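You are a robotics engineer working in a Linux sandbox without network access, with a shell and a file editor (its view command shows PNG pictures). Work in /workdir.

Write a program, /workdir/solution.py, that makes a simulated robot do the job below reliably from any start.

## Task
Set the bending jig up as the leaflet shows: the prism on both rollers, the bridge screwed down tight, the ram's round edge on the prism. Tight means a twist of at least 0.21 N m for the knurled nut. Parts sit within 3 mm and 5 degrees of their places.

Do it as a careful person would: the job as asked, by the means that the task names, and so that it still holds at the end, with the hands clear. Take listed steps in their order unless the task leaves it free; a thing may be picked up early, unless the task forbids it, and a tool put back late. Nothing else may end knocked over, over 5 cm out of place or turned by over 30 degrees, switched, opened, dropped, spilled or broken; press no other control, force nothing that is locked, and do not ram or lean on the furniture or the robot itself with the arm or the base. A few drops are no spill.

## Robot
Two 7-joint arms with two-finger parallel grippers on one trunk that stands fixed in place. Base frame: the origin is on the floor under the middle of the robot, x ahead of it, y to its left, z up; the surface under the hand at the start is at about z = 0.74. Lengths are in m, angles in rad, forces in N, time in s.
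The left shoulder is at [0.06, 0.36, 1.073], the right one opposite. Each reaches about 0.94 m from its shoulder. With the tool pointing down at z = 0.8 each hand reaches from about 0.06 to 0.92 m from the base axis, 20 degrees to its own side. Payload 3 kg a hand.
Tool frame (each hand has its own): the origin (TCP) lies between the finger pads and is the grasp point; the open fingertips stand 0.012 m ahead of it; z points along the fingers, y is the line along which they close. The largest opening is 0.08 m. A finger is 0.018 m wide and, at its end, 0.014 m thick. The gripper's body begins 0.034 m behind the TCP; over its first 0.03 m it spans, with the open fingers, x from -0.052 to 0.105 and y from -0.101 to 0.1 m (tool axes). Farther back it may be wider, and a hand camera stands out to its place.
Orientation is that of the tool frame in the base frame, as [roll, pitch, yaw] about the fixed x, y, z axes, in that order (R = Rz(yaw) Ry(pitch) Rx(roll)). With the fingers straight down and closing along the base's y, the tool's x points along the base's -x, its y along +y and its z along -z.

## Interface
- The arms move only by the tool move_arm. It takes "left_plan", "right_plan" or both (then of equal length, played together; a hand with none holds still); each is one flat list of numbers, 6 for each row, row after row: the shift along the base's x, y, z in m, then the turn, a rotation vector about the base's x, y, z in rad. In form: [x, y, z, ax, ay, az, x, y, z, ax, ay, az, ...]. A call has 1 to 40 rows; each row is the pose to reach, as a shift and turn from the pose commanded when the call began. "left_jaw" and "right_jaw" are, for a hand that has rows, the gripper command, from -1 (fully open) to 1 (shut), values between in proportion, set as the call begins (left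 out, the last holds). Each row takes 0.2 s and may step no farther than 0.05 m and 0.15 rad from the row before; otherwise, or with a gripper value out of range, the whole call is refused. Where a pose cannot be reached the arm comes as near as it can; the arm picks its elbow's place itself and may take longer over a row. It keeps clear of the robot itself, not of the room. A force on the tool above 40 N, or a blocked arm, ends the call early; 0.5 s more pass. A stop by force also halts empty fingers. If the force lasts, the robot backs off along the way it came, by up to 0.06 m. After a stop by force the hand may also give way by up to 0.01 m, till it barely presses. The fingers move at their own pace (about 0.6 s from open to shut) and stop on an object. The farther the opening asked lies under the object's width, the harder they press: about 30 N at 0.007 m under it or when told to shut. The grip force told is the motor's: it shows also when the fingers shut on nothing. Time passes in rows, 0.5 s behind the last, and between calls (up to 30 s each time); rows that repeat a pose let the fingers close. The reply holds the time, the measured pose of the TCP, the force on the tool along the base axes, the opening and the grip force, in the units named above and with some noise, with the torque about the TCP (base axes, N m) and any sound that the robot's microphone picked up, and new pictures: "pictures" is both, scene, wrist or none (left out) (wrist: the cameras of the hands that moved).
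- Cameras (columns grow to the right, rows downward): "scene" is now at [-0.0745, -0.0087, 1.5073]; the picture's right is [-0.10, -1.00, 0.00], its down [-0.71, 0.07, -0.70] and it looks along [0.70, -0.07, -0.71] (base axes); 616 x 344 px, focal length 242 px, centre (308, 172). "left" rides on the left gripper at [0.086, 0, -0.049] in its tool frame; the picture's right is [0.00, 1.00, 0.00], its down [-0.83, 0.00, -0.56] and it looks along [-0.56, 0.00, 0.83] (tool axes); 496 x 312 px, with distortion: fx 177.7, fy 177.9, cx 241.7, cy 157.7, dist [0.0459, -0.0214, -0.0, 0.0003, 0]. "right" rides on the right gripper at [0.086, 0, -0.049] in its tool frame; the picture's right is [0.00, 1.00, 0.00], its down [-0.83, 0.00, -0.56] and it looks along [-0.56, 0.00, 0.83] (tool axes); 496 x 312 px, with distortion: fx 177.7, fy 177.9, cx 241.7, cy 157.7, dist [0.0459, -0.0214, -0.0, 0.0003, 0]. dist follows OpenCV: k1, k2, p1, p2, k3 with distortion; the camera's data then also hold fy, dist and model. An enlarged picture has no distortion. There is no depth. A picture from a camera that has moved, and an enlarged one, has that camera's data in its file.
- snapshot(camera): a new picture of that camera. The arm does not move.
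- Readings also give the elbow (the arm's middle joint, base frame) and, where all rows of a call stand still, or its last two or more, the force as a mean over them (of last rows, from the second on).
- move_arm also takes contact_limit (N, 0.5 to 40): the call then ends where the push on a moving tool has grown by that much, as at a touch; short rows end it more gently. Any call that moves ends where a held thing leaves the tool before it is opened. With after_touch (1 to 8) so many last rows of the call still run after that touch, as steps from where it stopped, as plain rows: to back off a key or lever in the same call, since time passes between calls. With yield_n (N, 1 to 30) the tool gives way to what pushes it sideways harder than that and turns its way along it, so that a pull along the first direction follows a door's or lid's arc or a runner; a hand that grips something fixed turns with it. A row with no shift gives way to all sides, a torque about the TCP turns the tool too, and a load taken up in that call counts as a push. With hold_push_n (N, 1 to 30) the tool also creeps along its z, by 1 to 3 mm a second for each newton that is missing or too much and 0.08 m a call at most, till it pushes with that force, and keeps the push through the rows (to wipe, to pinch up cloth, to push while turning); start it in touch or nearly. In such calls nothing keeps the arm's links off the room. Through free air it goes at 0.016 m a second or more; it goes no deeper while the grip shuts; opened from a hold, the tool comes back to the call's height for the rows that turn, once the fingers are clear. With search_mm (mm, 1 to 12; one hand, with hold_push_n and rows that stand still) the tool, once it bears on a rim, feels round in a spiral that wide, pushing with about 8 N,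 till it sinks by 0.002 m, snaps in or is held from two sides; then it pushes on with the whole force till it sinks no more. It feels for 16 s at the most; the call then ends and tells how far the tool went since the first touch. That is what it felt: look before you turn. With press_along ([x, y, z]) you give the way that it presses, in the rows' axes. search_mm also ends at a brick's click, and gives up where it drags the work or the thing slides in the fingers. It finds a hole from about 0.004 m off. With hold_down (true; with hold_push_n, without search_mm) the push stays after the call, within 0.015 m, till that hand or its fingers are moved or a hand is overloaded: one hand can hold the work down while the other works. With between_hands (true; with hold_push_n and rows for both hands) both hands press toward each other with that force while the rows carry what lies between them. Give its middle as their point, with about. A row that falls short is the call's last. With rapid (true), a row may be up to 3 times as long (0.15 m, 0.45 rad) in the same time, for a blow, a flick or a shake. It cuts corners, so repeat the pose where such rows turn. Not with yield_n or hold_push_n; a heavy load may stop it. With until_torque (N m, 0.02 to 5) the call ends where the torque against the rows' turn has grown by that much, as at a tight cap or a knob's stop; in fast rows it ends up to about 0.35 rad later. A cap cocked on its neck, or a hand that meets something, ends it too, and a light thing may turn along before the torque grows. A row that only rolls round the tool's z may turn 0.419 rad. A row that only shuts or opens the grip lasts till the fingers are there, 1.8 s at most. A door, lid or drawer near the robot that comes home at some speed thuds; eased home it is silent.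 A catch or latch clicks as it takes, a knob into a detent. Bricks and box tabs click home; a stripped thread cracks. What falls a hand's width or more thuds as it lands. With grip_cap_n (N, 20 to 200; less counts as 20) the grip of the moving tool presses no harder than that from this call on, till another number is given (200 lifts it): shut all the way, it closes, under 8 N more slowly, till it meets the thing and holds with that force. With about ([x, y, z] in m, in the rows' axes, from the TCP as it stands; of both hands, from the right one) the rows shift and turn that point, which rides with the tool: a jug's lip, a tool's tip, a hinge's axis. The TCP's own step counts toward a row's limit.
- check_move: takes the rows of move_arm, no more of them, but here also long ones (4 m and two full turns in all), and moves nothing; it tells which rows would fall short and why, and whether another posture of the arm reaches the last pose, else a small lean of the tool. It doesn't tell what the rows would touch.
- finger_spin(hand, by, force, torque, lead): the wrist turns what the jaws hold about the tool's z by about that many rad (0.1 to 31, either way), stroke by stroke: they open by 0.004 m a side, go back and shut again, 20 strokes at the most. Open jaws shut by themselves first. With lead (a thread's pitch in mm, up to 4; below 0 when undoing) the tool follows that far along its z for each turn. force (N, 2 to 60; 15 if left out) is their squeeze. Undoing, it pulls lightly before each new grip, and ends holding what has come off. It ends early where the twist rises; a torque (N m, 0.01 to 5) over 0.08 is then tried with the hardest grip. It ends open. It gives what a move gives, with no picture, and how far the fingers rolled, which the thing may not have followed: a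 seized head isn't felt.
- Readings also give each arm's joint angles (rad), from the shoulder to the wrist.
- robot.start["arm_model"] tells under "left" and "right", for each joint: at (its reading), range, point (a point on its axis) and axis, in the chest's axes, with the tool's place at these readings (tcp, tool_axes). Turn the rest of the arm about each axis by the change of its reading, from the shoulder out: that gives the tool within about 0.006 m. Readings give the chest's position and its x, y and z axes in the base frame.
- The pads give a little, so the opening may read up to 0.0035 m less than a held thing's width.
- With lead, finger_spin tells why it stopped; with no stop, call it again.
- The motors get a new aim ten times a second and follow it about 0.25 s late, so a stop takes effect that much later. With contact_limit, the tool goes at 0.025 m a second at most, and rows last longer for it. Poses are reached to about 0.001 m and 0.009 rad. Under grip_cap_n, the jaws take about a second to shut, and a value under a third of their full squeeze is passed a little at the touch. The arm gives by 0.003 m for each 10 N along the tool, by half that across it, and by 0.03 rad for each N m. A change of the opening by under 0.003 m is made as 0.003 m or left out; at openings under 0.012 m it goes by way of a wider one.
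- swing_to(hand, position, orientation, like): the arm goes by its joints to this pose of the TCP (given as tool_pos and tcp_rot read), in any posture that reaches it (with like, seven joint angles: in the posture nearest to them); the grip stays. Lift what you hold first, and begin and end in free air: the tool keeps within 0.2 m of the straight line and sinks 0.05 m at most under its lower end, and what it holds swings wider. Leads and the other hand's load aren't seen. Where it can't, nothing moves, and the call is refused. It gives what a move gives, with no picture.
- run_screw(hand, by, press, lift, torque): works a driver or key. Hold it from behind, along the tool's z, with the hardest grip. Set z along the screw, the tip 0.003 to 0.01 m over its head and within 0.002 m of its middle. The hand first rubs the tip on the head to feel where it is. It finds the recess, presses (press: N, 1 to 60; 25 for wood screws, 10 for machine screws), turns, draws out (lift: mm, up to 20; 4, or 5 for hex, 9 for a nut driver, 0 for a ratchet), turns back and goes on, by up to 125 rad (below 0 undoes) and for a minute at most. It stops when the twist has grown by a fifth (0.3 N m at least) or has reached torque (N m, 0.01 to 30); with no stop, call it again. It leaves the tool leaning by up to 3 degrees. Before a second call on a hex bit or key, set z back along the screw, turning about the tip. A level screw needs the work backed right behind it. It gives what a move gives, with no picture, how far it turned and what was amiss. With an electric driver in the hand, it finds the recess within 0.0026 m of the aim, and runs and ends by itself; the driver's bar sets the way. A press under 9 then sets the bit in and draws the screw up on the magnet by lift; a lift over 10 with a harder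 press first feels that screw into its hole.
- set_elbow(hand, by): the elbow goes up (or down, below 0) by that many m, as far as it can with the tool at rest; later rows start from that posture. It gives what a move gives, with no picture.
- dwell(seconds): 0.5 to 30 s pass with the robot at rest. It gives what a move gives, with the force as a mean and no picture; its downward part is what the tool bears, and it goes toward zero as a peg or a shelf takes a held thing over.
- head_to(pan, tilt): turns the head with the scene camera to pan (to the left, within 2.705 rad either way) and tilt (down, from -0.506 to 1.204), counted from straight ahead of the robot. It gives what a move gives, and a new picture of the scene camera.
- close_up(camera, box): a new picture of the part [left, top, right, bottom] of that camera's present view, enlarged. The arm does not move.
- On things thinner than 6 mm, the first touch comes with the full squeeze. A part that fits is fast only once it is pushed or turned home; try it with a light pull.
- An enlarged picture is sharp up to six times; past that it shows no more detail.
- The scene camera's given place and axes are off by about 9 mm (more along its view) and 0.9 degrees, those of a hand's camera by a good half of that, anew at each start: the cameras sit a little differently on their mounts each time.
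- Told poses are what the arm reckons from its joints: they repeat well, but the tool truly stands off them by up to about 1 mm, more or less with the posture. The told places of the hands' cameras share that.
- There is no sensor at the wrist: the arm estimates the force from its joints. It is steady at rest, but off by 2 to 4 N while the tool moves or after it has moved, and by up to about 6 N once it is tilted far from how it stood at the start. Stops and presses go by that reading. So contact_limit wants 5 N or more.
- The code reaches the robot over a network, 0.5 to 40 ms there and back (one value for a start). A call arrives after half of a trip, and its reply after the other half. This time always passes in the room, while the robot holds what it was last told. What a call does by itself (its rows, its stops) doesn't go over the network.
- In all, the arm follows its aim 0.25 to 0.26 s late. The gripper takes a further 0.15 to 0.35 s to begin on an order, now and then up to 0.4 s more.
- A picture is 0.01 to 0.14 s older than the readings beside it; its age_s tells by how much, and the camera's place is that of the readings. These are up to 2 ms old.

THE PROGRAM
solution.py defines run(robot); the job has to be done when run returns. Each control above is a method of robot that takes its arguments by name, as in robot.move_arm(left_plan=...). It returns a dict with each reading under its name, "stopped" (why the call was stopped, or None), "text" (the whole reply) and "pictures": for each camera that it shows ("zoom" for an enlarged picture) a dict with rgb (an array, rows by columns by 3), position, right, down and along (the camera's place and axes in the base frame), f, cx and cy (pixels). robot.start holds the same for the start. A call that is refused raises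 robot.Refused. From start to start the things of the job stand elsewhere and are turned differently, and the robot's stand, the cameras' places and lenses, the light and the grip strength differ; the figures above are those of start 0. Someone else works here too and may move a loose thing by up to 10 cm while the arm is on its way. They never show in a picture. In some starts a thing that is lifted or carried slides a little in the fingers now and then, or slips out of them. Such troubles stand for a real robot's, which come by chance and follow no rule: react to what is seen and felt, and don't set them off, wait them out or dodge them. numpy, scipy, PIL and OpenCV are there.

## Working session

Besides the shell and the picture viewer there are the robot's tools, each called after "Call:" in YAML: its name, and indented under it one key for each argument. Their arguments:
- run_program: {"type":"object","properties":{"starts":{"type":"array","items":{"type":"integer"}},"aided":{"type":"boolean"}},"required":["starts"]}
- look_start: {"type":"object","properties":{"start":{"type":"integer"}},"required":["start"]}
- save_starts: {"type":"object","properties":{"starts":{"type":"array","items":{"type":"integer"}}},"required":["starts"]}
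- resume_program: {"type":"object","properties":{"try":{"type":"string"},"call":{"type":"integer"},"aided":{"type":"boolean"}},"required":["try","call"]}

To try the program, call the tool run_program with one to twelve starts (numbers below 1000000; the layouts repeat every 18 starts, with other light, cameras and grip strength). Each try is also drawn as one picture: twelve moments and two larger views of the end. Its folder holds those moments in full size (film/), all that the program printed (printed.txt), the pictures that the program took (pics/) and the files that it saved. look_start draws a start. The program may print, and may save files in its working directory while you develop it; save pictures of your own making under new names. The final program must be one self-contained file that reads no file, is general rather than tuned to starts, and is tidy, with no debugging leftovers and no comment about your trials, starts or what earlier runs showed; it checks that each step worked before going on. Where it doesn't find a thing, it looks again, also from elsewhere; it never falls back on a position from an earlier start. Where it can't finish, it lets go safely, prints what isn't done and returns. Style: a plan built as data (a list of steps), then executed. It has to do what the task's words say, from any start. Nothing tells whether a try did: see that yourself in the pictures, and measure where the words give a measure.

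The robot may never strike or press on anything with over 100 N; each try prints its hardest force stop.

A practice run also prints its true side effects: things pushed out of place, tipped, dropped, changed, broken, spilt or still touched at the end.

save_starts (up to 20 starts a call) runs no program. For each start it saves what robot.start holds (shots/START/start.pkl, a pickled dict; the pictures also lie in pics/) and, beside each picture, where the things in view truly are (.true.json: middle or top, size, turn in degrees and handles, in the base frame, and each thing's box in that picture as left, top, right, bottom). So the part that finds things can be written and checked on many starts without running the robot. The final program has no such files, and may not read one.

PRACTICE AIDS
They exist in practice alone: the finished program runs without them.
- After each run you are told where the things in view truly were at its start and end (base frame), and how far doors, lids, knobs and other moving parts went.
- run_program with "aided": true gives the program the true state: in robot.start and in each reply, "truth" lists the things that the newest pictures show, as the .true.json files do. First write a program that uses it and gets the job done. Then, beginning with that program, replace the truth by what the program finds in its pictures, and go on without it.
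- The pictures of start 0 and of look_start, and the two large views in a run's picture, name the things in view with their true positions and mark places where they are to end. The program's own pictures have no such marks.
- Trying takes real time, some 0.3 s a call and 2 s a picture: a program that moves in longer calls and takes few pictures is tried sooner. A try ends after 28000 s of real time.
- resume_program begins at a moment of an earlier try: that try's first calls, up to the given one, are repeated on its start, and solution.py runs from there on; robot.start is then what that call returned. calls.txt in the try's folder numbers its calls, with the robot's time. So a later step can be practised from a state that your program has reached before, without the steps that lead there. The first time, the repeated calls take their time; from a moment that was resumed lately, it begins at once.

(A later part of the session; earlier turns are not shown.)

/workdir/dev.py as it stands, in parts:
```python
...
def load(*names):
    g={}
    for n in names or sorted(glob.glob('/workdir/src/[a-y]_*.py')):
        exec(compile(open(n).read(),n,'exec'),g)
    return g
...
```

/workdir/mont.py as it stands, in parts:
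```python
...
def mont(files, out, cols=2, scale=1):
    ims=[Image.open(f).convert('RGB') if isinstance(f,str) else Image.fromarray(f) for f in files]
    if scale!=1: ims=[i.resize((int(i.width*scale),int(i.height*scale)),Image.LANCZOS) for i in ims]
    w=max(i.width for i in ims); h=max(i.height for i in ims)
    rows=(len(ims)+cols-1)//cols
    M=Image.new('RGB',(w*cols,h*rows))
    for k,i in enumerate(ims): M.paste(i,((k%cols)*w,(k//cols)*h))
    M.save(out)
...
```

```bash
cd /workdir && cat src/b_models.py && cat src/c_arm.py
```

```text
# ---------------------------------------------------------------- the things of the job
# Each lies in its own frame with z up from its underside. The jig's x runs along the prism, its y along the bridge.

POST_Y, SPAN_X = 0.048, 0.05
ROLLER_Z, PRISM_Z, BRIDGE_Z, NUT_Z, RAM_Z, STUD_Z = 0.039, 0.044, 0.1043, 0.1223, 0.084, 0.14
HOLDER_FLOOR = 0.005
CAMERA = frame((0.086, 0, -0.0485), rot(-0.5975 * Y) @ rot(np.pi / 2 * Z))


def rectangle(x, y, z):
    return [(-x, -y, z), (x, -y, z), (x, y, z), (-x, y, z), (-x, -y, z)]


def jig_shape():
    s = Shape().box((-0.095, 0.095), (-0.065, 0.065), (0, 0.016))
    for k in (-1, 1):
        post, x = shift(y=k * POST_Y), k * SPAN_X
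        s.round([(0.0089, 0.016), (0.0089, BRIDGE_Z)], post, rims=[1])
        s.round([(0.005, BRIDGE_Z), (0.005, 0.1213)], post, rims=[0])
        s.round([(0.004, 0.1213), (0.004, 0.138), (0.003, STUD_Z)], post, rims=[2])
        s.box((x - 0.004, x + 0.004), (-0.024, 0.024), (0.016, 0.034))
        for j in (-1, 1):
            s.box((x - 0.011, x + 0.011), (j * 0.0308, j * 0.034), (0.016, 0.042))
            s.box((x - 0.011, x + 0.011), (j * 0.024, j * 0.0308), (0.016, 0.034))
            for i in (-1, 1):
                s.box((x + i * 0.0056, x + i * 0.011), (j * 0.024, j * 0.0308), (0.034, 0.042))
        for px, py in ((0.072, 0.024), (0.072, -0.024), (0.084, 0)):
            s.round([(0.003, 0.016), (0.003, 0.0527), (0.0012, 0.0543)], shift(k * px, py), rims=[1])
    return s


def board_shape():
    s = Shape().box((-0.07, 0.07), (-0.075, 0.075), (0, 0.0078))
    for y in (-0.057, -0.013):
        s.box((-0.055, 0.055), (y - 0.003, y + 0.003), (0.0078, 0.0157))
        for x in (-0.038, -0.022, 0.022, 0.038):
            s.box((x - 0.002, x + 0.002), (y - 0.003, y + 0.003), (0.0157, 0.02), drawn=False)
    for x in (-0.03, 0.03):
        s.round([(0.003, 0.0078), (0.003, 0.015)], shift(x, 0.045))
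    return s


def bridge_shape():
    s = Shape().box((-0.016, 0.016), (-0.063, 0.063), (0, 0.018))
    for z in (0, 0.018):
        s.polyline(rectangle(0.008, 0.0226, z)).circle(0.0054, z, shift(y=POST_Y)).circle(0.0054, z, shift(y=-POST_Y))
    return s


def ram_shape():
    nose = [(0.005 * np.cos(a), 0.005 - 0.005 * np.sin(a)) for a in np.linspace(0.2, np.pi / 2, 5)]
    side = [(k * x, z) for x, z in [(0.0075, 0.062), (0.0075, 0.012)] + nose for k in (-1, 1)]
    s = Shape().solid(np.array([(x, y, z) for x, z in side for y in (-0.0218, 0.0218)]))
    s.polyline([(0, -0.0218, 0), (0, 0.0218, 0)])
    return s.round([(0.012, 0.062), (0.012, 0.0742), (0.0096, 0.077)])


def nut_shape():
    s = Shape().round([(0.0138, 0.005), (0.0138, 0.015)]).round([(0.008, 0), (0.008, 0.005)], rims=[0])
    return s.circle(0.0042, 0.015).circle(0.0042, 0)


SHAPES = {
    "jig": jig_shape(),
    "board": board_shape(),
    "holder": Shape().box((-0.025, 0.025), (-0.04, 0.04), (0, 0.028)).polyline(rectangle(0.008, 0.023, 0.028)),
    "leaflet": Shape().solid(np.vstack([corners((-0.21, 0.21), (-0.0965, 0.0965), (0,)),
                                        corners((-0.21, 0.21), (0,), (0.265,))])),
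    "roller": Shape().round([(0.005, -0.03), (0.005, 0.03)], shift(z=0.005) @ turn(X, np.pi / 2)),
    "prism": Shape().box((-0.08, 0.08), (-0.02, 0.02), (0, 0.04)),
    "bridge": bridge_shape(),
    "nut": nut_shape(),
    "ram": ram_shape(),
}


def body_shape():
    """The gripper without its fingers, in the tool's frame."""
    s = Shape().solid(np.vstack([corners((-0.016, 0.016), (-0.095, 0.095), (-0.034,)),
                                 corners((-0.02, 0.02), (-0.101, 0.101), (-0.04, -0.1))]), False)
    s.box((-0.052, -0.028), (-0.016, 0.016), (-0.081, -0.044), False)
    s.solid(apply(CAMERA, corners((-0.015, 0.015), (-0.014, 0.014), (-0.028, 0.002))), False)
    s.solid(np.vstack([corners((0.025,), (-0.006, 0.006), (-0.104, -0.088)),
                       corners((0.08,), (-0.006, 0.006), (-0.08, -0.064))]), False)
    s.round([(0.032, -0.11), (0.032, -0.09)], drawn=False).round([(0.045, -0.19), (0.045, -0.11)], drawn=False)
    return s.box((-0.022, 0.022), (-0.104, 0.104), (-0.14, -0.1), False)


@lru_cache(64)
def finger_shape(gap):
    """Both fingers at an opening; the lines are the dark pads' edges that the hand's camera sees."""
    s, g = Shape(), gap / 2
    for k in (-1, 1):
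        s.box((-0.0088, 0.0088), (k * g, k * (g + 0.0142)), (-0.0055, 0.012), False)
        s.solid(np.vstack([corners((-0.0088, 0.0088), (k * (g + 0.007), k * (g + 0.0142)), (-0.0055,)),
                           corners((-0.0105, 0.0105), (k * (g + 0.01), k * (g + 0.026)), (-0.023, -0.034))]), False)
        inner, outer = k * (g + 0.002), k * (g + 0.0097)
        s.polyline([(0.0088, inner, 0.012), (0.0088, outer, 0.012), (0.0088, outer, -0.0055), (0.0088, inner, -0.0055)])
        s.polyline([(-0.0088, inner, -0.0055), (-0.0088, k * (g + 0.007), -0.0055)])
    return s


BODY = body_shape()


# ---------------------------------------------------------------- the arm's links

class Chain:
    """An arm's joints, from the model that the robot tells."""

    def __init__(self, start, hand):
        model = start["arm_model"][hand]
        chest = frame(start["chest position"], np.transpose(start["chest axes"]))
        self.at = np.array(model["at"], float)
        self.low, self.high = np.transpose(model["range"])
        self.axes = unit(np.array(model["axis"], float)) @ chest[:3, :3].T
        self.points = apply(chest, model["point"])
        self.tool = chest @ frame(model["tcp"], Rotation.from_matrix(np.transpose(model["tool_axes"])).as_matrix())
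        self.shoulder = self.points[1]
        elbow, wrist, flange = self.points[3], self.points[5], apply(self.tool, -0.207 * Z)
        back = self.axes[4] * np.sign(self.axes[4] @ (elbow - wrist))
        balls = [(3, elbow, 0.085), (5, flange, 0.055), (5, wrist, 0.055), (5, apply(self.tool, -0.24 * Z), 0.05)]
        balls += [(4, wrist + s * back, 0.065) for s in (0.17, 0.24, 0.31)]
        balls += [(4, wrist + s * back + k * self.axes[5], 0.05) for s in (0, 0.08) for k in (-0.07, 0.07)]
        self.links, self.centres, self.radii = (np.array(v) for v in zip(*balls))

    def moves(self, q):
        """How each link has moved from the model's posture."""
        moves, T = [], np.eye(4)
        for axis, point, angle in zip(self.axes, self.points, q - self.at):
            R = rot(axis * angle)
            T = T @ frame(point - R @ point, R)
            moves.append(T)
        return np.array(moves)

    def pose(self, q):
        return self.moves(q)[-1] @ self.tool

    def balls(self, q):
        moves = self.moves(q)[self.links]
        return np.einsum("nij,nj->ni", moves[:, :3, :3], self.centres) + moves[:, :3, 3]

    def slack(self, q):
        return np.minimum(q - self.low, self.high - q)

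    def solve(self, q, goal, rounds=12, ease=0.0):
        """The joints nearest to q for a pose of the tool, or None; `ease` draws them away from their stops."""
        q = np.array(q, float)
        for i in range(rounds):
            moves = self.moves(q)
            T = moves[-1] @ self.tool
            error = np.r_[goal[:3, 3] - T[:3, 3], 0.3 * cv2.Rodrigues(goal[:3, :3] @ T[:3, :3].T)[0].ravel()]
            easing = ease and i < rounds - 8
            if np.linalg.norm(error) < 2e-4 and not easing:
                return q
            axes = np.einsum("nij,nj->ni", moves[:, :3, :3], self.axes)
            points = np.einsum("nij,nj->ni", moves[:, :3, :3], self.points) + moves[:, :3, 3]
            J = np.hstack([np.cross(axes, T[:3, 3] - points), 0.3 * axes]).T
            drift = ease * (np.exp(2 * (self.low - q)) - np.exp(2 * (q - self.high))) if easing else np.zeros(7)
            for _ in range(2):
                step = drift + J.T @ np.linalg.solve(J @ J.T + 1e-4 * np.eye(6), error - J @ drift)
                stuck = (self.slack(q) < 1e-6) & (self.slack(q + step) < 0)
                if not stuck.any():
                    break
                J[:, stuck] = 0
            q = np.clip(q + step / max(1, np.abs(step).max() / 0.4), self.low, self.high)
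        return None

    def follow(self, q, poses):
        """The joints along a row of poses, or None where the arm can't keep to it."""
        path = []
        for pose in poses:
            last, q = q, self.solve(q, pose)
            if q is None or np.abs(q - last).max() > 0.6:
                return None
            path.append(q)
        return path

    def span(self, pose):
        """How far from the shoulder the wrist has to be, at the least."""
        way = pose[:3, 3] - self.shoulder
        along = way @ pose[:3, 2]
        return np.hypot(along - 0.207, np.sqrt(max(way @ way - along ** 2, 0)) - 0.088)


# ---------------------------------------------------------------- keeping clear

class Room:
    """The table's height and the things that are known on it."""

    def __init__(self):
        self.level, self.things = 0.74, []

    def all(self, kind):
        return [t for t in self.things if t.kind == kind]

    def height(self, tool, parts):
        """How far over the table the lowest of the parts is that ride with the tool."""
        return min(apply(tool @ p.pose, p.shape.vertices)[:, 2].min() for p in parts) - self.level

    def clearance(self, tool, parts, skip=(), most=0.02):
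        """How near the parts that ride with the tool come to the things."""
        for part in parts:
            back, (low, high) = inv(tool @ part.pose), part.shape.bounds
            for thing in self.things:
                T = back @ thing.pose
                hull = apply(T, thing.shape.hull)
                if thing in skip or (hull.min(axis=0) > high + most).any() or (hull.max(axis=0) < low - most).any():
                    continue
                points = apply(T, thing.shape.skin)
                points = points[((points > low - most) & (points < high + most)).all(axis=1)]
                most = part.shape.distance(points).min(initial=most) if len(points) else most
                if most < 0:
                    return most
        return most

    def admits(self, chain, q):
        """Whether the arm's links keep off the table, the things and the sides."""
        centres, radii = chain.balls(q), chain.radii + 0.01
        if (centres[:, 2] - radii < self.level).any() or (np.abs(centres[:, 1]) + radii > 0.7).any():
            return False
        return all((t.shape.distance(apply(inv(t.pose), centres)) > radii).all() for t in self.things)


def glide(A, B, extra_turns):
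    """Poses from A to B that turn about the vertical the short way round, and by some full turns more."""
    (yaw, lean), (yaw_b, lean_b) = yaw_and_lean(A), yaw_and_lean(B)
    by = (yaw_b - yaw + np.pi) % (2 * np.pi) - np.pi + 2 * np.pi * extra_turns
    n = int(max(apart(A, B)[0] / 0.04, np.hypot(by, 1.2 * np.linalg.norm(lean_b - lean)) / 0.125)) + 1
    return [tool_pose(A[:3, 3] + s * (B[:3, 3] - A[:3, 3]), yaw + s * by, lean + s * (lean_b - lean))
            for s in np.arange(1, n + 1) / n]


def route(room, chain, q, start, goal, parts, skip=()):
    """A way up, across and down that keeps clear, with the joints at its end; None if there is none."""
    def clear(poses, margin):
        return all(room.height(T, parts) > min(margin, 0.0005) and room.clearance(T, parts, skip, margin) >= margin
                   for T in poses)

    def joints(q, poses):
        path = chain.follow(q, poses)
        fine = path and all(chain.slack(p).min() > 0.03 and p[3] > 0.62 and room.admits(chain, p) for p in path)
        return path[-1] if fine else None

    lowest = max(start[2, 3], goal[2, 3])
    for z in [lowest] + [z for z in room.level + np.array([0.1, 0.15, 0.2, 0.25, 0.31]) if z > lowest + 0.01]:
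        A, B = raised(start, z), raised(goal, z)
        up, descent = (line(start, A) if z > start[2, 3] else []), (line(B, goal) if z > goal[2, 3] else [])
        if not clear([A, B], 0.012):
            continue
        top = joints(q, up) if up else q
        if top is None or not clear(descent, 0.002):
            return None
        for inward in (0, 0.12):
            for turns in sorted((0, -1, 1), key=lambda k: len(glide(A, B, k)))[:2]:
                across = glide(A, B, turns)
                bulge = inward * np.sin(np.linspace(0, np.pi, len(across) + 1)[1:])
                across = [shift(-b) @ T for b, T in zip(bulge, across)]
                across = [T for P, Q in zip([A] + across, across) for T in line(P, Q, 0.048)]
                end = joints(top, across + descent)
                if end is not None and clear(across, 0.012):
                    return up + across + descent, end
    return None


# ---------------------------------------------------------------- driving an arm

class Trouble(Exception):
    """A step didn't come out as meant."""


class Arm:
    def __init__(self, robot, hand, room):
        self.robot, self.hand, self.room = robot, hand, room
        self.chain, self.camera = Chain(robot.start, hand), Camera(robot, hand)
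        self.side = 1 if hand == "left" else -1
        self.rest = tool_pose((0.42, 0.5 * self.side, room.level + 0.28))
        self.bias, self.load = np.zeros(3), None
        self.note(robot.start)
        self.aim = self.reading

    def note(self, reply):
        told = {key[len(self.hand) + 1:]: value for key, value in reply.items() if key.startswith(self.hand)}
        self.reading = frame(told["tool_pos"], Rotation.from_euler("xyz", told["tcp_rot"]).as_matrix())
        self.q, self.gap, self.stop = np.array(told["joint angles"]), told["finger_gap"], reply["stopped"]
        self.force, self.torque = np.array(told["wrist_force"]), np.array(told["torque"])

    @property
    def pose(self):
        return frame(self.bias) @ self.reading

    def parts(self, gap=None, load=None):
        """What rides with the tool, in its frame."""
        fingers = finger_shape(round(self.gap if gap is None else gap, 4))
        return [Thing("hand", BODY, np.eye(4)), Thing("fingers", fingers, np.eye(4))] + [load] * (load is not None)

    def move(self, poses, gap=None, **options):
        """Plays the poses as rows; tells whether the last one was reached."""
        poses = [frame(-self.bias) @ T for T in poses]
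        if gap is not None:
            options[self.hand + "_jaw"] = float(np.clip(1 - gap / 0.04, -1, 1))
        if apart(self.aim, poses[0])[0] > 0.045 or apart(self.aim, poses[0])[1] > 0.14:
            poses = line(self.aim, poses[0])[:-1] + poses
        for i in range(0, len(poses), 40):
            start, some = self.aim, poses[i:i + 40]
            rows = [np.r_[T[:3, 3] - start[:3, 3], rotvec(T[:3, :3] @ start[:3, :3].T)] for T in some]
            self.note(self.robot.move_arm(**{self.hand + "_plan": np.ravel(rows).tolist()}, **options))
            self.aim = some[-1]
            if self.stop and "on the row's line" in self.stop:
                way = unit(self.aim[:3, 3] - start[:3, 3])
                self.aim = frame(way * (way @ (self.reading - self.aim)[:3, 3])) @ self.aim
            distance, angle = apart(self.aim, self.reading)
            if distance > 0.0025 or angle > 0.025 or (self.stop and "measured one" in self.stop):
                self.aim = self.reading
            if self.stop or distance > 0.006 or angle > 0.06:
                return False
        return True

    def jaws(self, gap):
        """Opens or shuts the fingers, and waits for them."""
        self.move([frame(self.bias) @ self.aim], gap)

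    def travel(self, goal, gap=None, skip=()):
        """Goes up, across and down to the goal, with what the hand holds."""
        for fresh in (False, True):
            parts = self.parts(max(self.gap, gap or 0), self.load)
            way = route(self.room, self.chain, self.q, self.pose, goal, parts, skip)
            if way:
                if not self.move(way[0] + [goal], gap):
                    raise Trouble(f"the {self.hand} arm stopped on its way ({self.stop})")
                return
            if not fresh:
                self.relax()
        raise Trouble(f"the {self.hand} arm has no clear way")

    def relax(self):
        """Brings the joints away from their stops, with the tool in free air."""
        pose = raised(self.pose, max(self.pose[2, 3], self.room.level + 0.22))
        self.move(line(self.pose, pose), contact_limit=15)
        q = self.chain.solve(self.q, pose, rounds=60, ease=0.5)
        if q is not None:
            angles = Rotation.from_matrix(pose[:3, :3]).as_euler("xyz")
            try:
                self.note(self.robot.swing_to(hand=self.hand, position=pose[:3, 3].tolist(),
                                              orientation=angles.tolist(), like=q.tolist()))
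                self.aim = self.reading
            except self.robot.Refused:
                pass

    def park(self):
        if apart(self.pose, self.rest)[0] > 0.02:
            self.travel(self.rest)

    def look(self, points=None):
        """A picture of the hand's camera, which also tells the tool's place more truly than the readings do."""
        view = self.camera.take(points, self.pose @ CAMERA)
        tool = view.told @ inv(CAMERA)
        view.hand = [Thing(p.kind, p.shape, tool) for p in self.parts()[1:]]
        self.bias += (0.5 if self.bias.any() else 1) * (tool[:3, 3] - self.pose[:3, 3])
        view.tool = tool
        return view
```

```bash
cd /workdir && cat tmp/logwrap.py && cat tmp/e5.py && cat exp.sh && cat dev.py && cat mont.py
```

```text
import pickle, time, traceback
class Spy:
    """Development wrapper: logs pictures, readings and truth."""
    def __init__(s,robot):
        s._r=robot; s.start=robot.start; s.Refused=robot.Refused; s.log=[]; s.truth=robot.start.get('truth'); s.n=0; s.tag=''; s.clock=0
        pickle.dump(robot.start,open('start.pkl','wb'))
    def __getattr__(s,name):
        def call(**kw):
            r=getattr(s._r,name)(**kw); s.n+=1; s.clock=r.get('clock',s.clock)
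            pics=r.get('pictures') or {}
            if pics:
                s.truth=r.get('truth')
                e=dict(n=s.n,cam=kw.get('camera'),tag=s.tag,pic=list(pics.values())[0],truth=s.truth,reply={k:v for k,v in r.items() if k not in('pictures','text','truth')})
                pickle.dump(e,open('pics.pkl','ab'))
            if r.get('stopped'): print('   [%d t=%.0f] STOP'%(s.n,s.clock),r['stopped'][:150])
            if r.get('heard'): print('   [%d t=%.0f] HEARD'%(s.n,s.clock),r['heard'])
            return r
        return call
KINDS={'support roller':'roller','concrete prism':'prism','blue bridge':'bridge','loading ram':'ram','knurled nut':'nut','parts board':'board','wooden holder':'holder','bending jig base':'jig','leaflet':'leaflet'}
def true_thing(t):
    k=KINDS[t['name']]; yaw=deg(t['yaw']); c=np.array(t['centre'])
    R=rot(Z*yaw)
    if k=='ram': R=R@rot(Y*deg(t['tilt']))
    if k=='roller': R=rot(Z*(yaw+np.pi/2))@rot(Z*np.pi/2)
    if k=='roller': R=rot(Z*yaw)
    mid=SHAPES[k].bounds.mean(axis=0)
    if k=='board': mid=np.array([0,0,0.01])
    return Thing(k,SHAPES[k],frame(c-R@mid,R))
def viewpoint(point,yaw,z,pitch=0.0):
    T=tool_pose((0,0,0),yaw,-pitch*Y); C=T@CAMERA
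    p=point-C[:3,2]*((point[2]-z-C[2,3])/C[2,2])-C[:3,3]
    return frame(p)@T
def run(robot):
    robot=Spy(robot); room=Room(); arms={h:Arm(robot,h,room) for h in HANDS}; scene=Camera(robot,'scene')
    for a in arms.values(): a.park()
    robot.tag='scene'; scene.take(); seen=robot.truth
    robot.tag='survey'; scene.take(corners((0.36,1.0),(-0.5,0.5),(0.74,)))
    room.things=[true_thing(t) for t in seen]; print([t.kind for t in room.things])
    jig=room.all('jig')[0]
    if not room.all('leaflet'): room.things.append(Thing('leaflet',SHAPES['leaflet'],shift(0.22)@jig.pose))
    for a in arms.values():
        a.move([a.pose],0.08)
        for yaw in (0,-50,50):
            for back,pitch in ((0,0),(0.03,10),(0.06,20)):
                T=viewpoint(jig.place+[0,0,0.03],deg(yaw)-a.side*deg(20),0.95,deg(pitch))
                if a.chain.span(T)<0.71: break
            t0=time.time()
            try: a.travel(T)
            except Trouble as e: print('cal',a.hand,yaw,e); continue
            robot.tag='cal'; a.look(); print('cal',a.hand,yaw,pitch,np.round((a.pose-T)[:3,3]*1000,1),np.round(a.q,2),robot.clock)
        for t in room.things:
            if t.kind in ('roller','nut','prism','bridge','ram') and (t.place[1]>0)==(a.side>0):
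                c=apply(t.pose,t.shape.bounds.mean(axis=0)); yaw=deg((c[0]*7919+c[1]*104729)%100-50)
                for z,pitch in ((0.86,0),(0.9,10),(0.93,20),(0.96,20)):
                    T=viewpoint(c,yaw,z,deg(pitch))
                    if a.chain.span(T)<0.71 and room.clearance(T,a.parts())>0.015: break
                try: a.travel(T)
                except Trouble as e: print(t.kind,a.hand,e); continue
                robot.tag=t.kind; a.look(); print(t.kind,a.hand,pitch,np.round((a.pose-T)[:3,3]*1000,1),np.round(a.q,2),robot.clock)
        a.park()
cat src/[a-y]_*.py tmp/logwrap.py $1 > solution.py
import pickle,glob,sys,json
import numpy as np, cv2
from mont import mont
def load(*names):
    g={}
    for n in names or sorted(glob.glob('/workdir/src/[a-y]_*.py')):
        exec(compile(open(n).read(),n,'exec'),g)
    return g
def overlay(G,view,things,scale=2,screens=(),flip=True,col=(255,0,0),text=''):
    im=cv2.resize(view.rgb,None,fx=scale,fy=scale,interpolation=cv2.INTER_CUBIC)
    for t in things:
        e=G['Edges'](view,t,0.001,screens,spacing=3)
        for p in e.pixels:
            q=((p+0.5)*scale-0.5)
            im[int(round(q[1])),int(round(q[0]))]=col
            if scale>=1.5: cv2.circle(im,(int(q[0]*16),int(q[1]*16)),10,col,-1,cv2.LINE_AA,4)
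    if flip: im=np.ascontiguousarray(im[::-1,::-1])
    cv2.putText(im,text,(5,15),0,0.5,(255,255,0),1)
    return im
from scipy.spatial import cKDTree
def dimfit(G,build,D,keys,T,V,F,widths=(.001,.001,.0007,.0005,.0003,.0003),extra=None):
    g=type('g',(),G); mk=lambda d:build(type('d',(),d))
    T.shape=mk(D)
    for wd in widths:
        s=g.fit([(v,T,()) for v in V],F,(wd,wd)) if F else None
        obs=[]
        for v in V:
            e=g.Edges(v,T,3*wd,spacing=5)
            if not len(e.points): continue
            w,wt=e.nearest(np.zeros(len(e.points)),max(.8,wd/e.scale)); obs.append((v,e,w,wt))
        def res(shape):
            out=[]
            for v,e,w,wt in obs:
                eye=g.apply(g.inv(T.pose),v.pose[:3,3]); sol=shape.solids; shape.solids=[]
                P,W=shape.outline(eye,0.0003); shape.solids=sol; tree=cKDTree(P)
                if not hasattr(e,'T0'): e.T0=W[tree.query(e.points)[1]]
                _,idx=tree.query(e.points,k=6)
                idx=idx[np.arange(len(idx)),(np.abs((W[idx]*e.T0[:,None]).sum(2))>0.9).argmax(1)]
                q=P[idx]+W[idx]*((e.points-P[idx])*W[idx]).sum(1,keepdims=True)
                out.append(((v.project(g.apply(T.pose,q))-e.pixels)*e.normals).sum(1))
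            return np.concatenate(out)
        r0=res(T.shape); Jm=np.column_stack([(res(mk({**D,k:D[k]+1e-4}))-r0)/1e-4 for k in keys])
        w=np.concatenate([o[2] for o in obs]); wt=np.concatenate([o[3] for o in obs])
        dx=np.linalg.solve((Jm.T*wt)@Jm+1e6*np.eye(len(keys)),(Jm.T*wt)@(w-r0))
        for k,x in zip(keys,dx): D[k]+=x
        T.shape=mk(D)
    print(T.kind,{k:round(float(x)*1000,2) for k,x in D.items()},np.round([g.Edges(v,T,.001).support() for v in V],2),np.round(T.place,4),np.round(np.degrees(g.Rotation.from_matrix(T.pose[:3,:3]).as_euler('xyz')),2))
import sys
from PIL import Image
def mont(files, out, cols=2, scale=1):
    ims=[Image.open(f).convert('RGB') if isinstance(f,str) else Image.fromarray(f) for f in files]
    if scale!=1: ims=[i.resize((int(i.width*scale),int(i.height*scale)),Image.LANCZOS) for i in ims]
    w=max(i.width for i in ims); h=max(i.height for i in ims)
    rows=(len(ims)+cols-1)//cols
    M=Image.new('RGB',(w*cols,h*rows))
    for k,i in enumerate(ims): M.paste(i,((k%cols)*w,(k//cols)*h))
    M.save(out)
if __name__=='__main__':
    mont(sys.argv[4:], sys.argv[1], int(sys.argv[2]), float(sys.argv[3]))
```

```bash
cd /workdir && ls runs/014_start18 runs/014_start18/pics && cat > tmp/v1.py <<'E'
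import pickle,sys
sys.path.insert(0,'/workdir')
from mont import mont
def rd(f):
    out=[]
    with open(f,'rb') as h:
        while True:
            try: out.append(pickle.load(h))
            except EOFError: return out
if __name__=='__main__':
    ims=[]
    for s in (18,23,30):
        L=rd(f'runs/014_start{s}/pics.pkl')
        st=pickle.load(open(f'runs/014_start{s}/start.pkl','rb'))
        print([t['name'] for t in st['truth']])
        for e in L:
            ims.append(e['pic']['rgb']); print(e['tag'],e['pic']['rgb'].shape,[t['name'] for t in e['truth']])
    mont(ims,'tmp/m.png',2,1)
E
python3 tmp/v1.py
```

```text
runs/014_start18:
calls.txt
film
film.png
pics
pics.pkl
printed.txt
solution.py
start.pkl

runs/014_start18/pics:
000_left.json
000_left.png
000_right.json
000_right.png
000_scene.json
000_scene.png
004_scene.json
004_scene.png
005_zoom.json
005_zoom.png
['support roller', 'support roller', 'concrete prism', 'blue bridge', 'loading ram', 'knurled nut', 'knurled nut', 'parts board', 'bending jig base', 'wooden holder', 'leaflet']
scene (344, 616, 3) ['support roller', 'support roller', 'concrete prism', 'blue bridge', 'loading ram', 'knurled nut', 'knurled nut']
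survey (344, 616, 3) ['support roller', 'support roller', 'concrete prism', 'blue bridge', 'loading ram', 'knurled nut', 'knurled nut']
['support roller', 'support roller', 'concrete prism', 'blue bridge', 'loading ram', 'knurled nut', 'knurled nut', 'parts board', 'wooden holder', 'bending jig base']
scene (344, 616, 3) ['support roller', 'support roller', 'concrete prism', 'blue bridge', 'loading ram', 'knurled nut', 'knurled nut']
survey (344, 616, 3) ['support roller', 'support roller', 'concrete prism', 'blue bridge', 'loading ram', 'knurled nut', 'knurled nut']
['support roller', 'support roller', 'concrete prism', 'blue bridge', 'loading ram', 'knurled nut', 'knurled nut', 'parts board', 'wooden holder', 'bending jig base']
scene (344, 616, 3) ['support roller', 'support roller', 'concrete prism', 'blue bridge', 'loading ram', 'knurled nut', 'knurled nut', 'parts board']
survey (344, 616, 3) ['support roller', 'support roller', 'concrete prism', 'blue bridge', 'loading ram', 'knurled nut', 'knurled nut', 'parts board']
```

View /workdir/tmp/m.png

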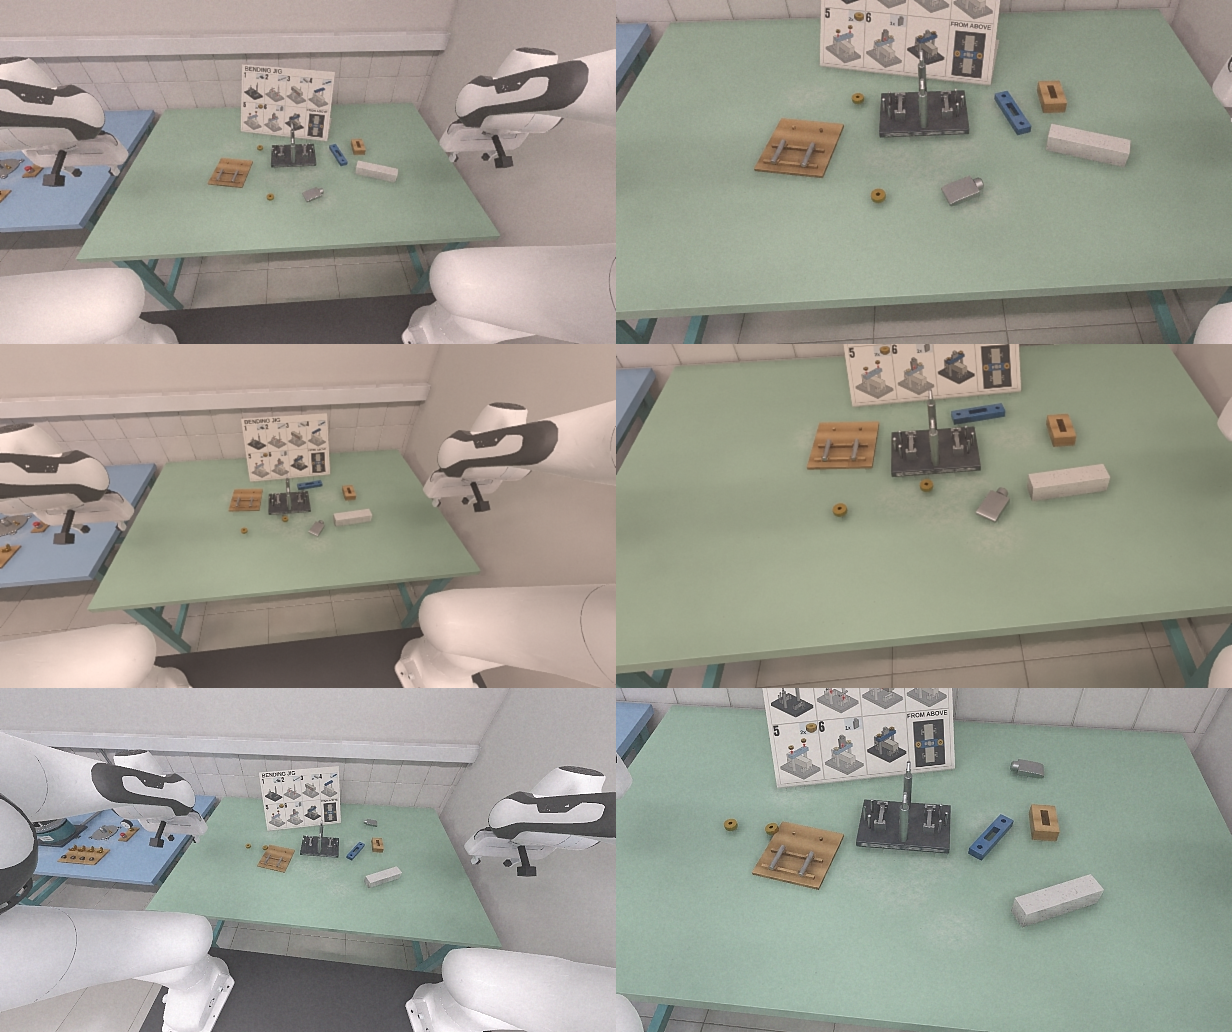

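```bash
cd /workdir && sed -i "s/robot.tag='scene'; scene.take(); seen=robot.truth/seen=robot.start['truth']/" tmp/e5.py && sh exp.sh tmp/e5.py && python3 -c "
import ast;ast.parse(open('solution.py').read())" && cat tmp/lay.py | head -30; python3 - <<'E'
import json,glob
for s in range(18):
    T={}
    for f in sorted(glob.glob(f'/workdir/shots/{s}/pics/*.true.json')):
        d=json.load(open(f))
        d=d if isinstance(d,list) else d.get('things',d)
        for t in d: T.setdefault((t['name'],tuple(t.get('centre',t.get('top',[0]))))  ,t)
    print(s,' | '.join(f"{k[0].split()[-1][:4]} {k[1][0]:.3f},{k[1][1]:.3f},{t['yaw']:.0f}" for k,t in sorted(T.items())))
E
```

```text
import json,pickle,numpy as np,sys
sys.path.insert(0,'.')
from mont import mont
ims=[]
for s in range(18):
    th={}
    for c in ['scene','left','right']:
        for t in json.load(open(f'shots/{s}/pics/000_{c}.true.json'))['things']:
            th[(t['name'],tuple(t['centre']))]=t
    st=pickle.load(open(f'shots/{s}/start.pkl','rb'))
    print('==',s,st['left_tool_pos'],st['right_tool_pos'],st['head pan, tilt'],np.round(st['pictures']['scene']['position'],3),st['pictures']['scene']['f'],st['pictures']['left']['f'], st['chest position'])
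    for k,t in sorted(th.items()):
        print('  ',t['name'][:16].ljust(16),t['centre'],t['yaw'],t['tilt'],t['size'] if s in(1,2) or 'ram' in t['name'] else '')
    ims.append(st['pictures']['scene']['rgb'])
mont(ims[:9],'tmp/m.png',3,1); mont(ims[9:],'tmp/m2.png',3,1)
0 base 0.758,-0.010,-90 | brid 0.751,-0.205,106 | pris 0.630,-0.340,69 | nut 0.530,0.081,-88 | nut 0.815,0.137,62 | ram 0.535,-0.081,-71 | boar 0.675,0.245,-101 | roll 0.635,0.222,-101 | roll 0.646,0.282,-101 | hold 0.793,-0.300,-90
1 base 0.708,0.040,-90 | brid 0.512,0.127,4 | pris 0.817,-0.364,148 | nut 0.490,0.232,171 | nut 0.516,0.337,3 | ram 0.444,-0.130,-117 | boar 0.690,0.268,-91 | roll 0.654,0.238,-91 | roll 0.655,0.299,-91 | hold 0.743,-0.250,-90
2 base 0.658,0.040,-90 | brid 0.567,-0.286,-65 | pris 0.431,-0.095,49 | nut 0.639,-0.097,94 | nut 0.652,0.328,175 | leaf 0.853,0.144,-91 | ram 0.722,-0.158,-151 | boar 0.612,0.260,-105 | roll 0.570,0.239,-105 | roll 0.586,0.299,-105 | hold 0.693,-0.250,-90
3 base 0.658,-0.010,-90 | brid 0.787,-0.173,37 | pris 0.467,-0.214,149 | nut 0.530,-0.002,13 | nut 0.590,0.284,22 | ram 0.488,-0.067,-2 | boar 0.554,0.246,-102 | roll 0.514,0.223,-102 | roll 0.526,0.283,-102 | hold 0.693,-0.300,-90
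4 base 0.658,-0.060,-90 | brid 0.595,-0.322,-158 | pris 0.475,-0.028,-47 | nut 0.712,0.206,-151 | nut 0.772,0.101,-149 | ram 0.793,-0.027,101 | boar 0.552,0.167,-113 | roll 0.508,0.152,-113 | roll 0.532,0.209,-113 | hold 0.693,-0.350,-90
5 base 0.758,-0.010,-90 | brid 0.878,-0.119,8 | pris 0.623,-0.276,-85 | nut 0.606,0.184,161 | nut 0.654,0.012,81 | ram 0.590,-0.121,-36 | roll 0.769,0.163,-94 | roll 0.774,0.224,-94 | hold 0.793,-0.300,-90
6 base 0.758,-0.110,-90 | brid 0.548,-0.275,-138 | pris 0.623,-0.101,-78 | nut 0.632,0.077,93 | nut 0.845,0.143,-76 | ram 0.812,-0.295,126 | boar 0.761,0.128,-87 | roll 0.725,0.157,-87 | roll 0.728,0.095,-87 | hold 0.793,-0.400,-90
7 base 0.658,-0.060,-90 | brid 0.461,-0.289,37 | pris 0.625,-0.239,-38 | nut 0.431,0.034,140 | nut 0.661,0.092,-124 | ram 0.768,-0.218,62 | boar 0.716,0.209,-81 | roll 0.676,0.234,-81 | roll 0.686,0.174,-81 | hold 0.693,-0.350,-90
8 base 0.708,0.040,-90 | brid 0.781,-0.147,57 | pris 0.599,-0.202,32 | nut 0.533,0.306,119 | nut 0.851,0.270,-29 | ram 0.569,-0.064,59 | roll 0.689,0.294,-89 | roll 0.690,0.233,-89 | hold 0.743,-0.250,-90
9 base 0.708,0.090,-90 | brid 0.804,-0.114,-96 | pris 0.629,-0.151,98 | nut 0.587,0.162,35 | nut 0.609,0.412,-28 | ram 0.529,-0.093,-45 | boar 0.735,0.312,-90 | roll 0.700,0.282,-90 | roll 0.700,0.343,-90 | hold 0.743,-0.200,-90
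10 base 0.658,-0.010,-90 | brid 0.633,-0.182,80 | pris 0.498,-0.177,72 | nut 0.462,0.264,-79 | nut 0.712,0.119,-12 | leaf 0.910,0.015,-94 | ram 0.668,-0.413,95 | boar 0.673,0.249,-103 | roll 0.632,0.227,-103 | roll 0.645,0.287,-103 | hold 0.693,-0.300,-90
11 base 0.658,0.040,-90 | brid 0.716,-0.121,-76 | pris 0.792,0.023,111 | nut 0.537,0.050,152 | nut 0.544,0.228,129 | ram 0.597,-0.335,-39 | boar 0.715,0.296,-104 | roll 0.674,0.275,-104 | roll 0.689,0.335,-104 | hold 0.693,-0.250,-90
12 base 0.708,0.040,-90 | brid 0.694,-0.140,-122 | pris 0.532,-0.251,116 | nut 0.666,0.316,47 | nut 0.671,0.407,116 | ram 0.930,-0.233,86 | boar 0.610,0.246,-100 | roll 0.570,0.221,-100 | roll 0.581,0.282,-100 | hold 0.743,-0.250,-90
13 base 0.608,-0.110,-90 | brid 0.737,-0.137,-160 | pris 0.418,-0.047,154 | nut 0.521,0.054,125 | nut 0.688,0.019,-96 | leaf 0.899,-0.098,-89 | ram 0.453,-0.319,-176 | boar 0.661,0.161,-111 | roll 0.618,0.144,-111 | roll 0.639,0.202,-111 | hold 0.643,-0.400,-90
14 base 0.708,0.040,-90 | brid 0.864,-0.193,-3 | pris 0.506,-0.096,123 | nut 0.604,0.397,-58 | nut 0.831,0.114,177 | ram 0.639,-0.319,-131 | boar 0.761,0.281,-98 | roll 0.722,0.255,-98 | roll 0.731,0.316,-98 | hold 0.743,-0.250,-90
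15 base 0.708,-0.010,-90 | brid 0.572,-0.057,17 | pris 0.543,-0.241,-88 | nut 0.507,0.163,148 | nut 0.811,-0.046,163 | ram 0.744,-0.391,-13 | boar 0.759,0.243,-76 | roll 0.717,0.264,-76 | roll 0.732,0.205,-76 | hold 0.743,-0.300,-90
16 base 0.708,0.040,-90 | brid 0.474,-0.129,-161 | pris 0.489,0.086,-161 | nut 0.672,0.274,-7 | nut 0.886,0.315,1 | leaf 0.935,0.010,-99 | ram 0.683,-0.126,-103 | boar 0.625,0.290,-111 | roll 0.581,0.274,-111 | roll 0.603,0.331,-111 | hold 0.743,-0.250,-90
17 base 0.608,-0.010,-90 | brid 0.407,-0.238,50 | pris 0.436,0.056,107 | nut 0.433,0.202,128 | nut 0.695,0.280,-84 | leaf 0.852,-0.054,-105 | ram 0.509,-0.366,-119 | boar 0.612,0.221,-91 | roll 0.576,0.191,-91 | roll 0.577,0.252,-91 | hold 0.643,-0.300,-90
```

Call:
run_program:
  starts: [18,23]
  aided: true

```text
start 18: the program ran to its end; ended at 53 s after 33 calls; force stops 0; side effects: none; picture: runs/015_start18/film.png
truly, at the start (base frame, m): support roller middle [0.646, 0.282, 0.761], turned -101.0 degrees; support roller middle [0.635, 0.222, 0.761], turned -101.0 degrees; concrete prism middle [0.63, -0.34, 0.76], turned 69.0 degrees; blue bridge middle [0.751, -0.205, 0.749], turned 106.0 degrees; loading ram middle [0.535, -0.081, 0.75], turned -71.0 degrees; knurled nut middle [0.53, 0.081, 0.747], turned -88.0 degrees; knurled nut middle [0.815, 0.137, 0.747], turned 62.0 degrees; parts board middle [0.675, 0.245, 0.75], turned -101.0 degrees; bending jig base middle [0.758, -0.01, 0.81], turned -90.0 degrees; wooden holder middle [0.793, -0.3, 0.754], turned -90.0 degrees; leaflet middle [0.997, 0.013, 0.873], turned -104.0 degrees
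truly, at the end (base frame, m): support roller middle [0.646, 0.282, 0.761], turned -101.0 degrees; support roller middle [0.635, 0.222, 0.761], turned -101.0 degrees; concrete prism middle [0.63, -0.34, 0.76], turned 69.0 degrees; blue bridge middle [0.751, -0.205, 0.749], turned 106.0 degrees; loading ram middle [0.535, -0.081, 0.75], turned -71.0 degrees; knurled nut middle [0.53, 0.081, 0.747], turned -88.0 degrees; knurled nut middle [0.815, 0.137, 0.747], turned 62.0 degrees
['roller', 'roller', 'prism', 'bridge', 'ram', 'nut', 'nut', 'board', 'jig', 'holder', 'leaflet']
cal left 0 0 [-1.3 -0.3 -0.7] [ 0.36  0.66  0.18  1.43 -0.13  1.06  0.22] 10.2
cal left -50 0 [-0.5  0.2  0. ] [ 0.2   0.75  0.31  1.3  -0.23  1.12 -0.68] 12.5
cal left 50 0 [-0.3  0.3 -0.1] [ 0.54  0.79  0.03  1.2  -0.02  1.15  1.1 ] 16.3
roller left 0 [-0.1  0.7  0.2] [ 0.12  0.4   0.01  2.12 -0.    0.62  0.12] 19.4
roller left 0 [-0.2  0.3 -0.1] [ 0.3   0.41 -0.05  2.11  0.04  0.62  0.72] 21.4
nut left 0 [-0.8  0.2 -0.4] [ 0.56  0.3   0.01  2.28 -0.01  0.55  1.1 ] 23.4
nut left 0 [-0.7  0.7 -0. ] [ 0.15  0.96  0.18  1.14 -0.17  1.06 -0.5 ] 26.5
cal right 0 0 [ 1.  -0.1 -0.3] [ 0.36  0.63  0.14  1.48 -0.1   1.04  0.18] 35.7
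cal right -50 0 [0.1 0.4 0.5] [ 0.54  0.75  0.    1.27 -0.    1.13  1.07] 38.0
cal right 50 0 [0.5 0.7 0.1] [ 0.2   0.71  0.27  1.36 -0.2   1.1  -0.72] 41.8
prism right 0 [0.3 0.3 0.7] [-0.08  0.35  0.1   2.2  -0.06  0.59 -0.48] 44.7
bridge right 0 [0.  0.5 0.1] [ 0.12  0.67  0.11  1.65 -0.1   0.82 -0.22] 46.7
ram right 0 [ 0.4  0.2 -0.1] [ 0.43  0.3   0.12  2.29 -0.07  0.55  0.53] 49.0

start 23: the program ran to its end; ended at 55 s after 33 calls; force stops 0; side effects: none; picture: runs/015_start23/film.png
truly, at the start (base frame, m): support roller middle [0.774, 0.224, 0.761], turned -94.0 degrees; support roller middle [0.769, 0.163, 0.761], turned -94.0 degrees; concrete prism middle [0.623, -0.276, 0.76], turned -85.0 degrees; blue bridge middle [0.878, -0.119, 0.749], turned 8.0 degrees; loading ram middle [0.59, -0.121, 0.75], turned -36.0 degrees; knurled nut middle [0.654, 0.012, 0.747], turned 81.0 degrees; knurled nut middle [0.606, 0.184, 0.747], turned 161.0 degrees; parts board middle [0.807, 0.191, 0.75], turned -94.0 degrees; wooden holder middle [0.793, -0.3, 0.754], turned -90.0 degrees; bending jig base middle [0.758, -0.01, 0.81], turned -90.0 degrees
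truly, at the end (base frame, m): support roller middle [0.774, 0.224, 0.761], turned -94.0 degrees; support roller middle [0.769, 0.163, 0.761], turned -94.0 degrees; concrete prism middle [0.623, -0.276, 0.76], turned -85.0 degrees; blue bridge middle [0.878, -0.119, 0.749], turned 8.0 degrees; loading ram middle [0.59, -0.121, 0.75], turned -36.0 degrees; knurled nut middle [0.654, 0.012, 0.747], turned 81.0 degrees; knurled nut middle [0.606, 0.184, 0.747], turned 161.0 degrees
['roller', 'roller', 'prism', 'bridge', 'ram', 'nut', 'nut', 'board', 'holder', 'jig']
cal left 0 0 [-0.5  0.4 -0.9] [ 0.41  0.66  0.12  1.42 -0.08  1.07  0.2 ] 10.5
cal left -50 0 [-0.1  0.6 -0.4] [ 0.25  0.74  0.25  1.3  -0.18  1.12 -0.7 ] 12.9
cal left 50 0 [-0.2 -0.3  0.4] [ 0.58  0.79 -0.02  1.19  0.02  1.16  1.08] 16.7
roller left 0 [0.  0.1 0.3] [ 0.28  0.77 -0.09  1.48  0.09  0.89  0.83] 19.6
roller left 0 [ 0.4  0.3 -0.1] [ 0.28  0.79  0.    1.44 -0.    0.92  0.46] 21.4
nut left 0 [-0.2 -0.4  0.4] [ 0.44  0.62  0.12  1.74 -0.1   0.79  0.35] 23.3
nut left 0 [ 0.1  0.5 -0.3] [ 0.35  0.35 -0.02  2.2   0.01  0.58  0.67] 25.3
cal right 0 0 [-0.1 -0.2 -0.4] [ 0.39  0.63  0.11  1.48 -0.07  1.04  0.17] 33.8
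cal right -50 0 [-0.   0.1  0.2] [ 0.56  0.75 -0.03  1.27  0.02  1.12  1.05] 36.2
cal right 50 0 [-0.   0.   0.1] [ 0.22  0.71  0.24  1.36 -0.18  1.09 -0.73] 40.0
prism right 0 [-0.3  0.1 -0.2] [ 0.18  0.35 -0.02  2.2   0.01  0.59  0.54] 44.0
bridge right 10 [ 0.1 -0.7  0. ] [ 0.08  0.83  0.21  1.32 -0.1   0.85 -0.43] 47.0
ram right 0 [-0.  -0.3 -0.7] [ 0.52  0.4  -0.06  2.13  0.04  0.62  1.3 ] 50.8
```

```bash
cd /workdir && sed -i "s/; print('cal',a.hand,yaw,pitch.*$//; s/; print(t.kind,a.hand,pitch.*$//; s/; print(\[t.kind for t in room.things\])//" tmp/e5.py && sh exp.sh tmp/e5.py && grep -n print tmp/e5.py
```

```text
21:            except Trouble as e: print('cal',a.hand,yaw,e); continue
30:                except Trouble as e: print(t.kind,a.hand,e); continue
```

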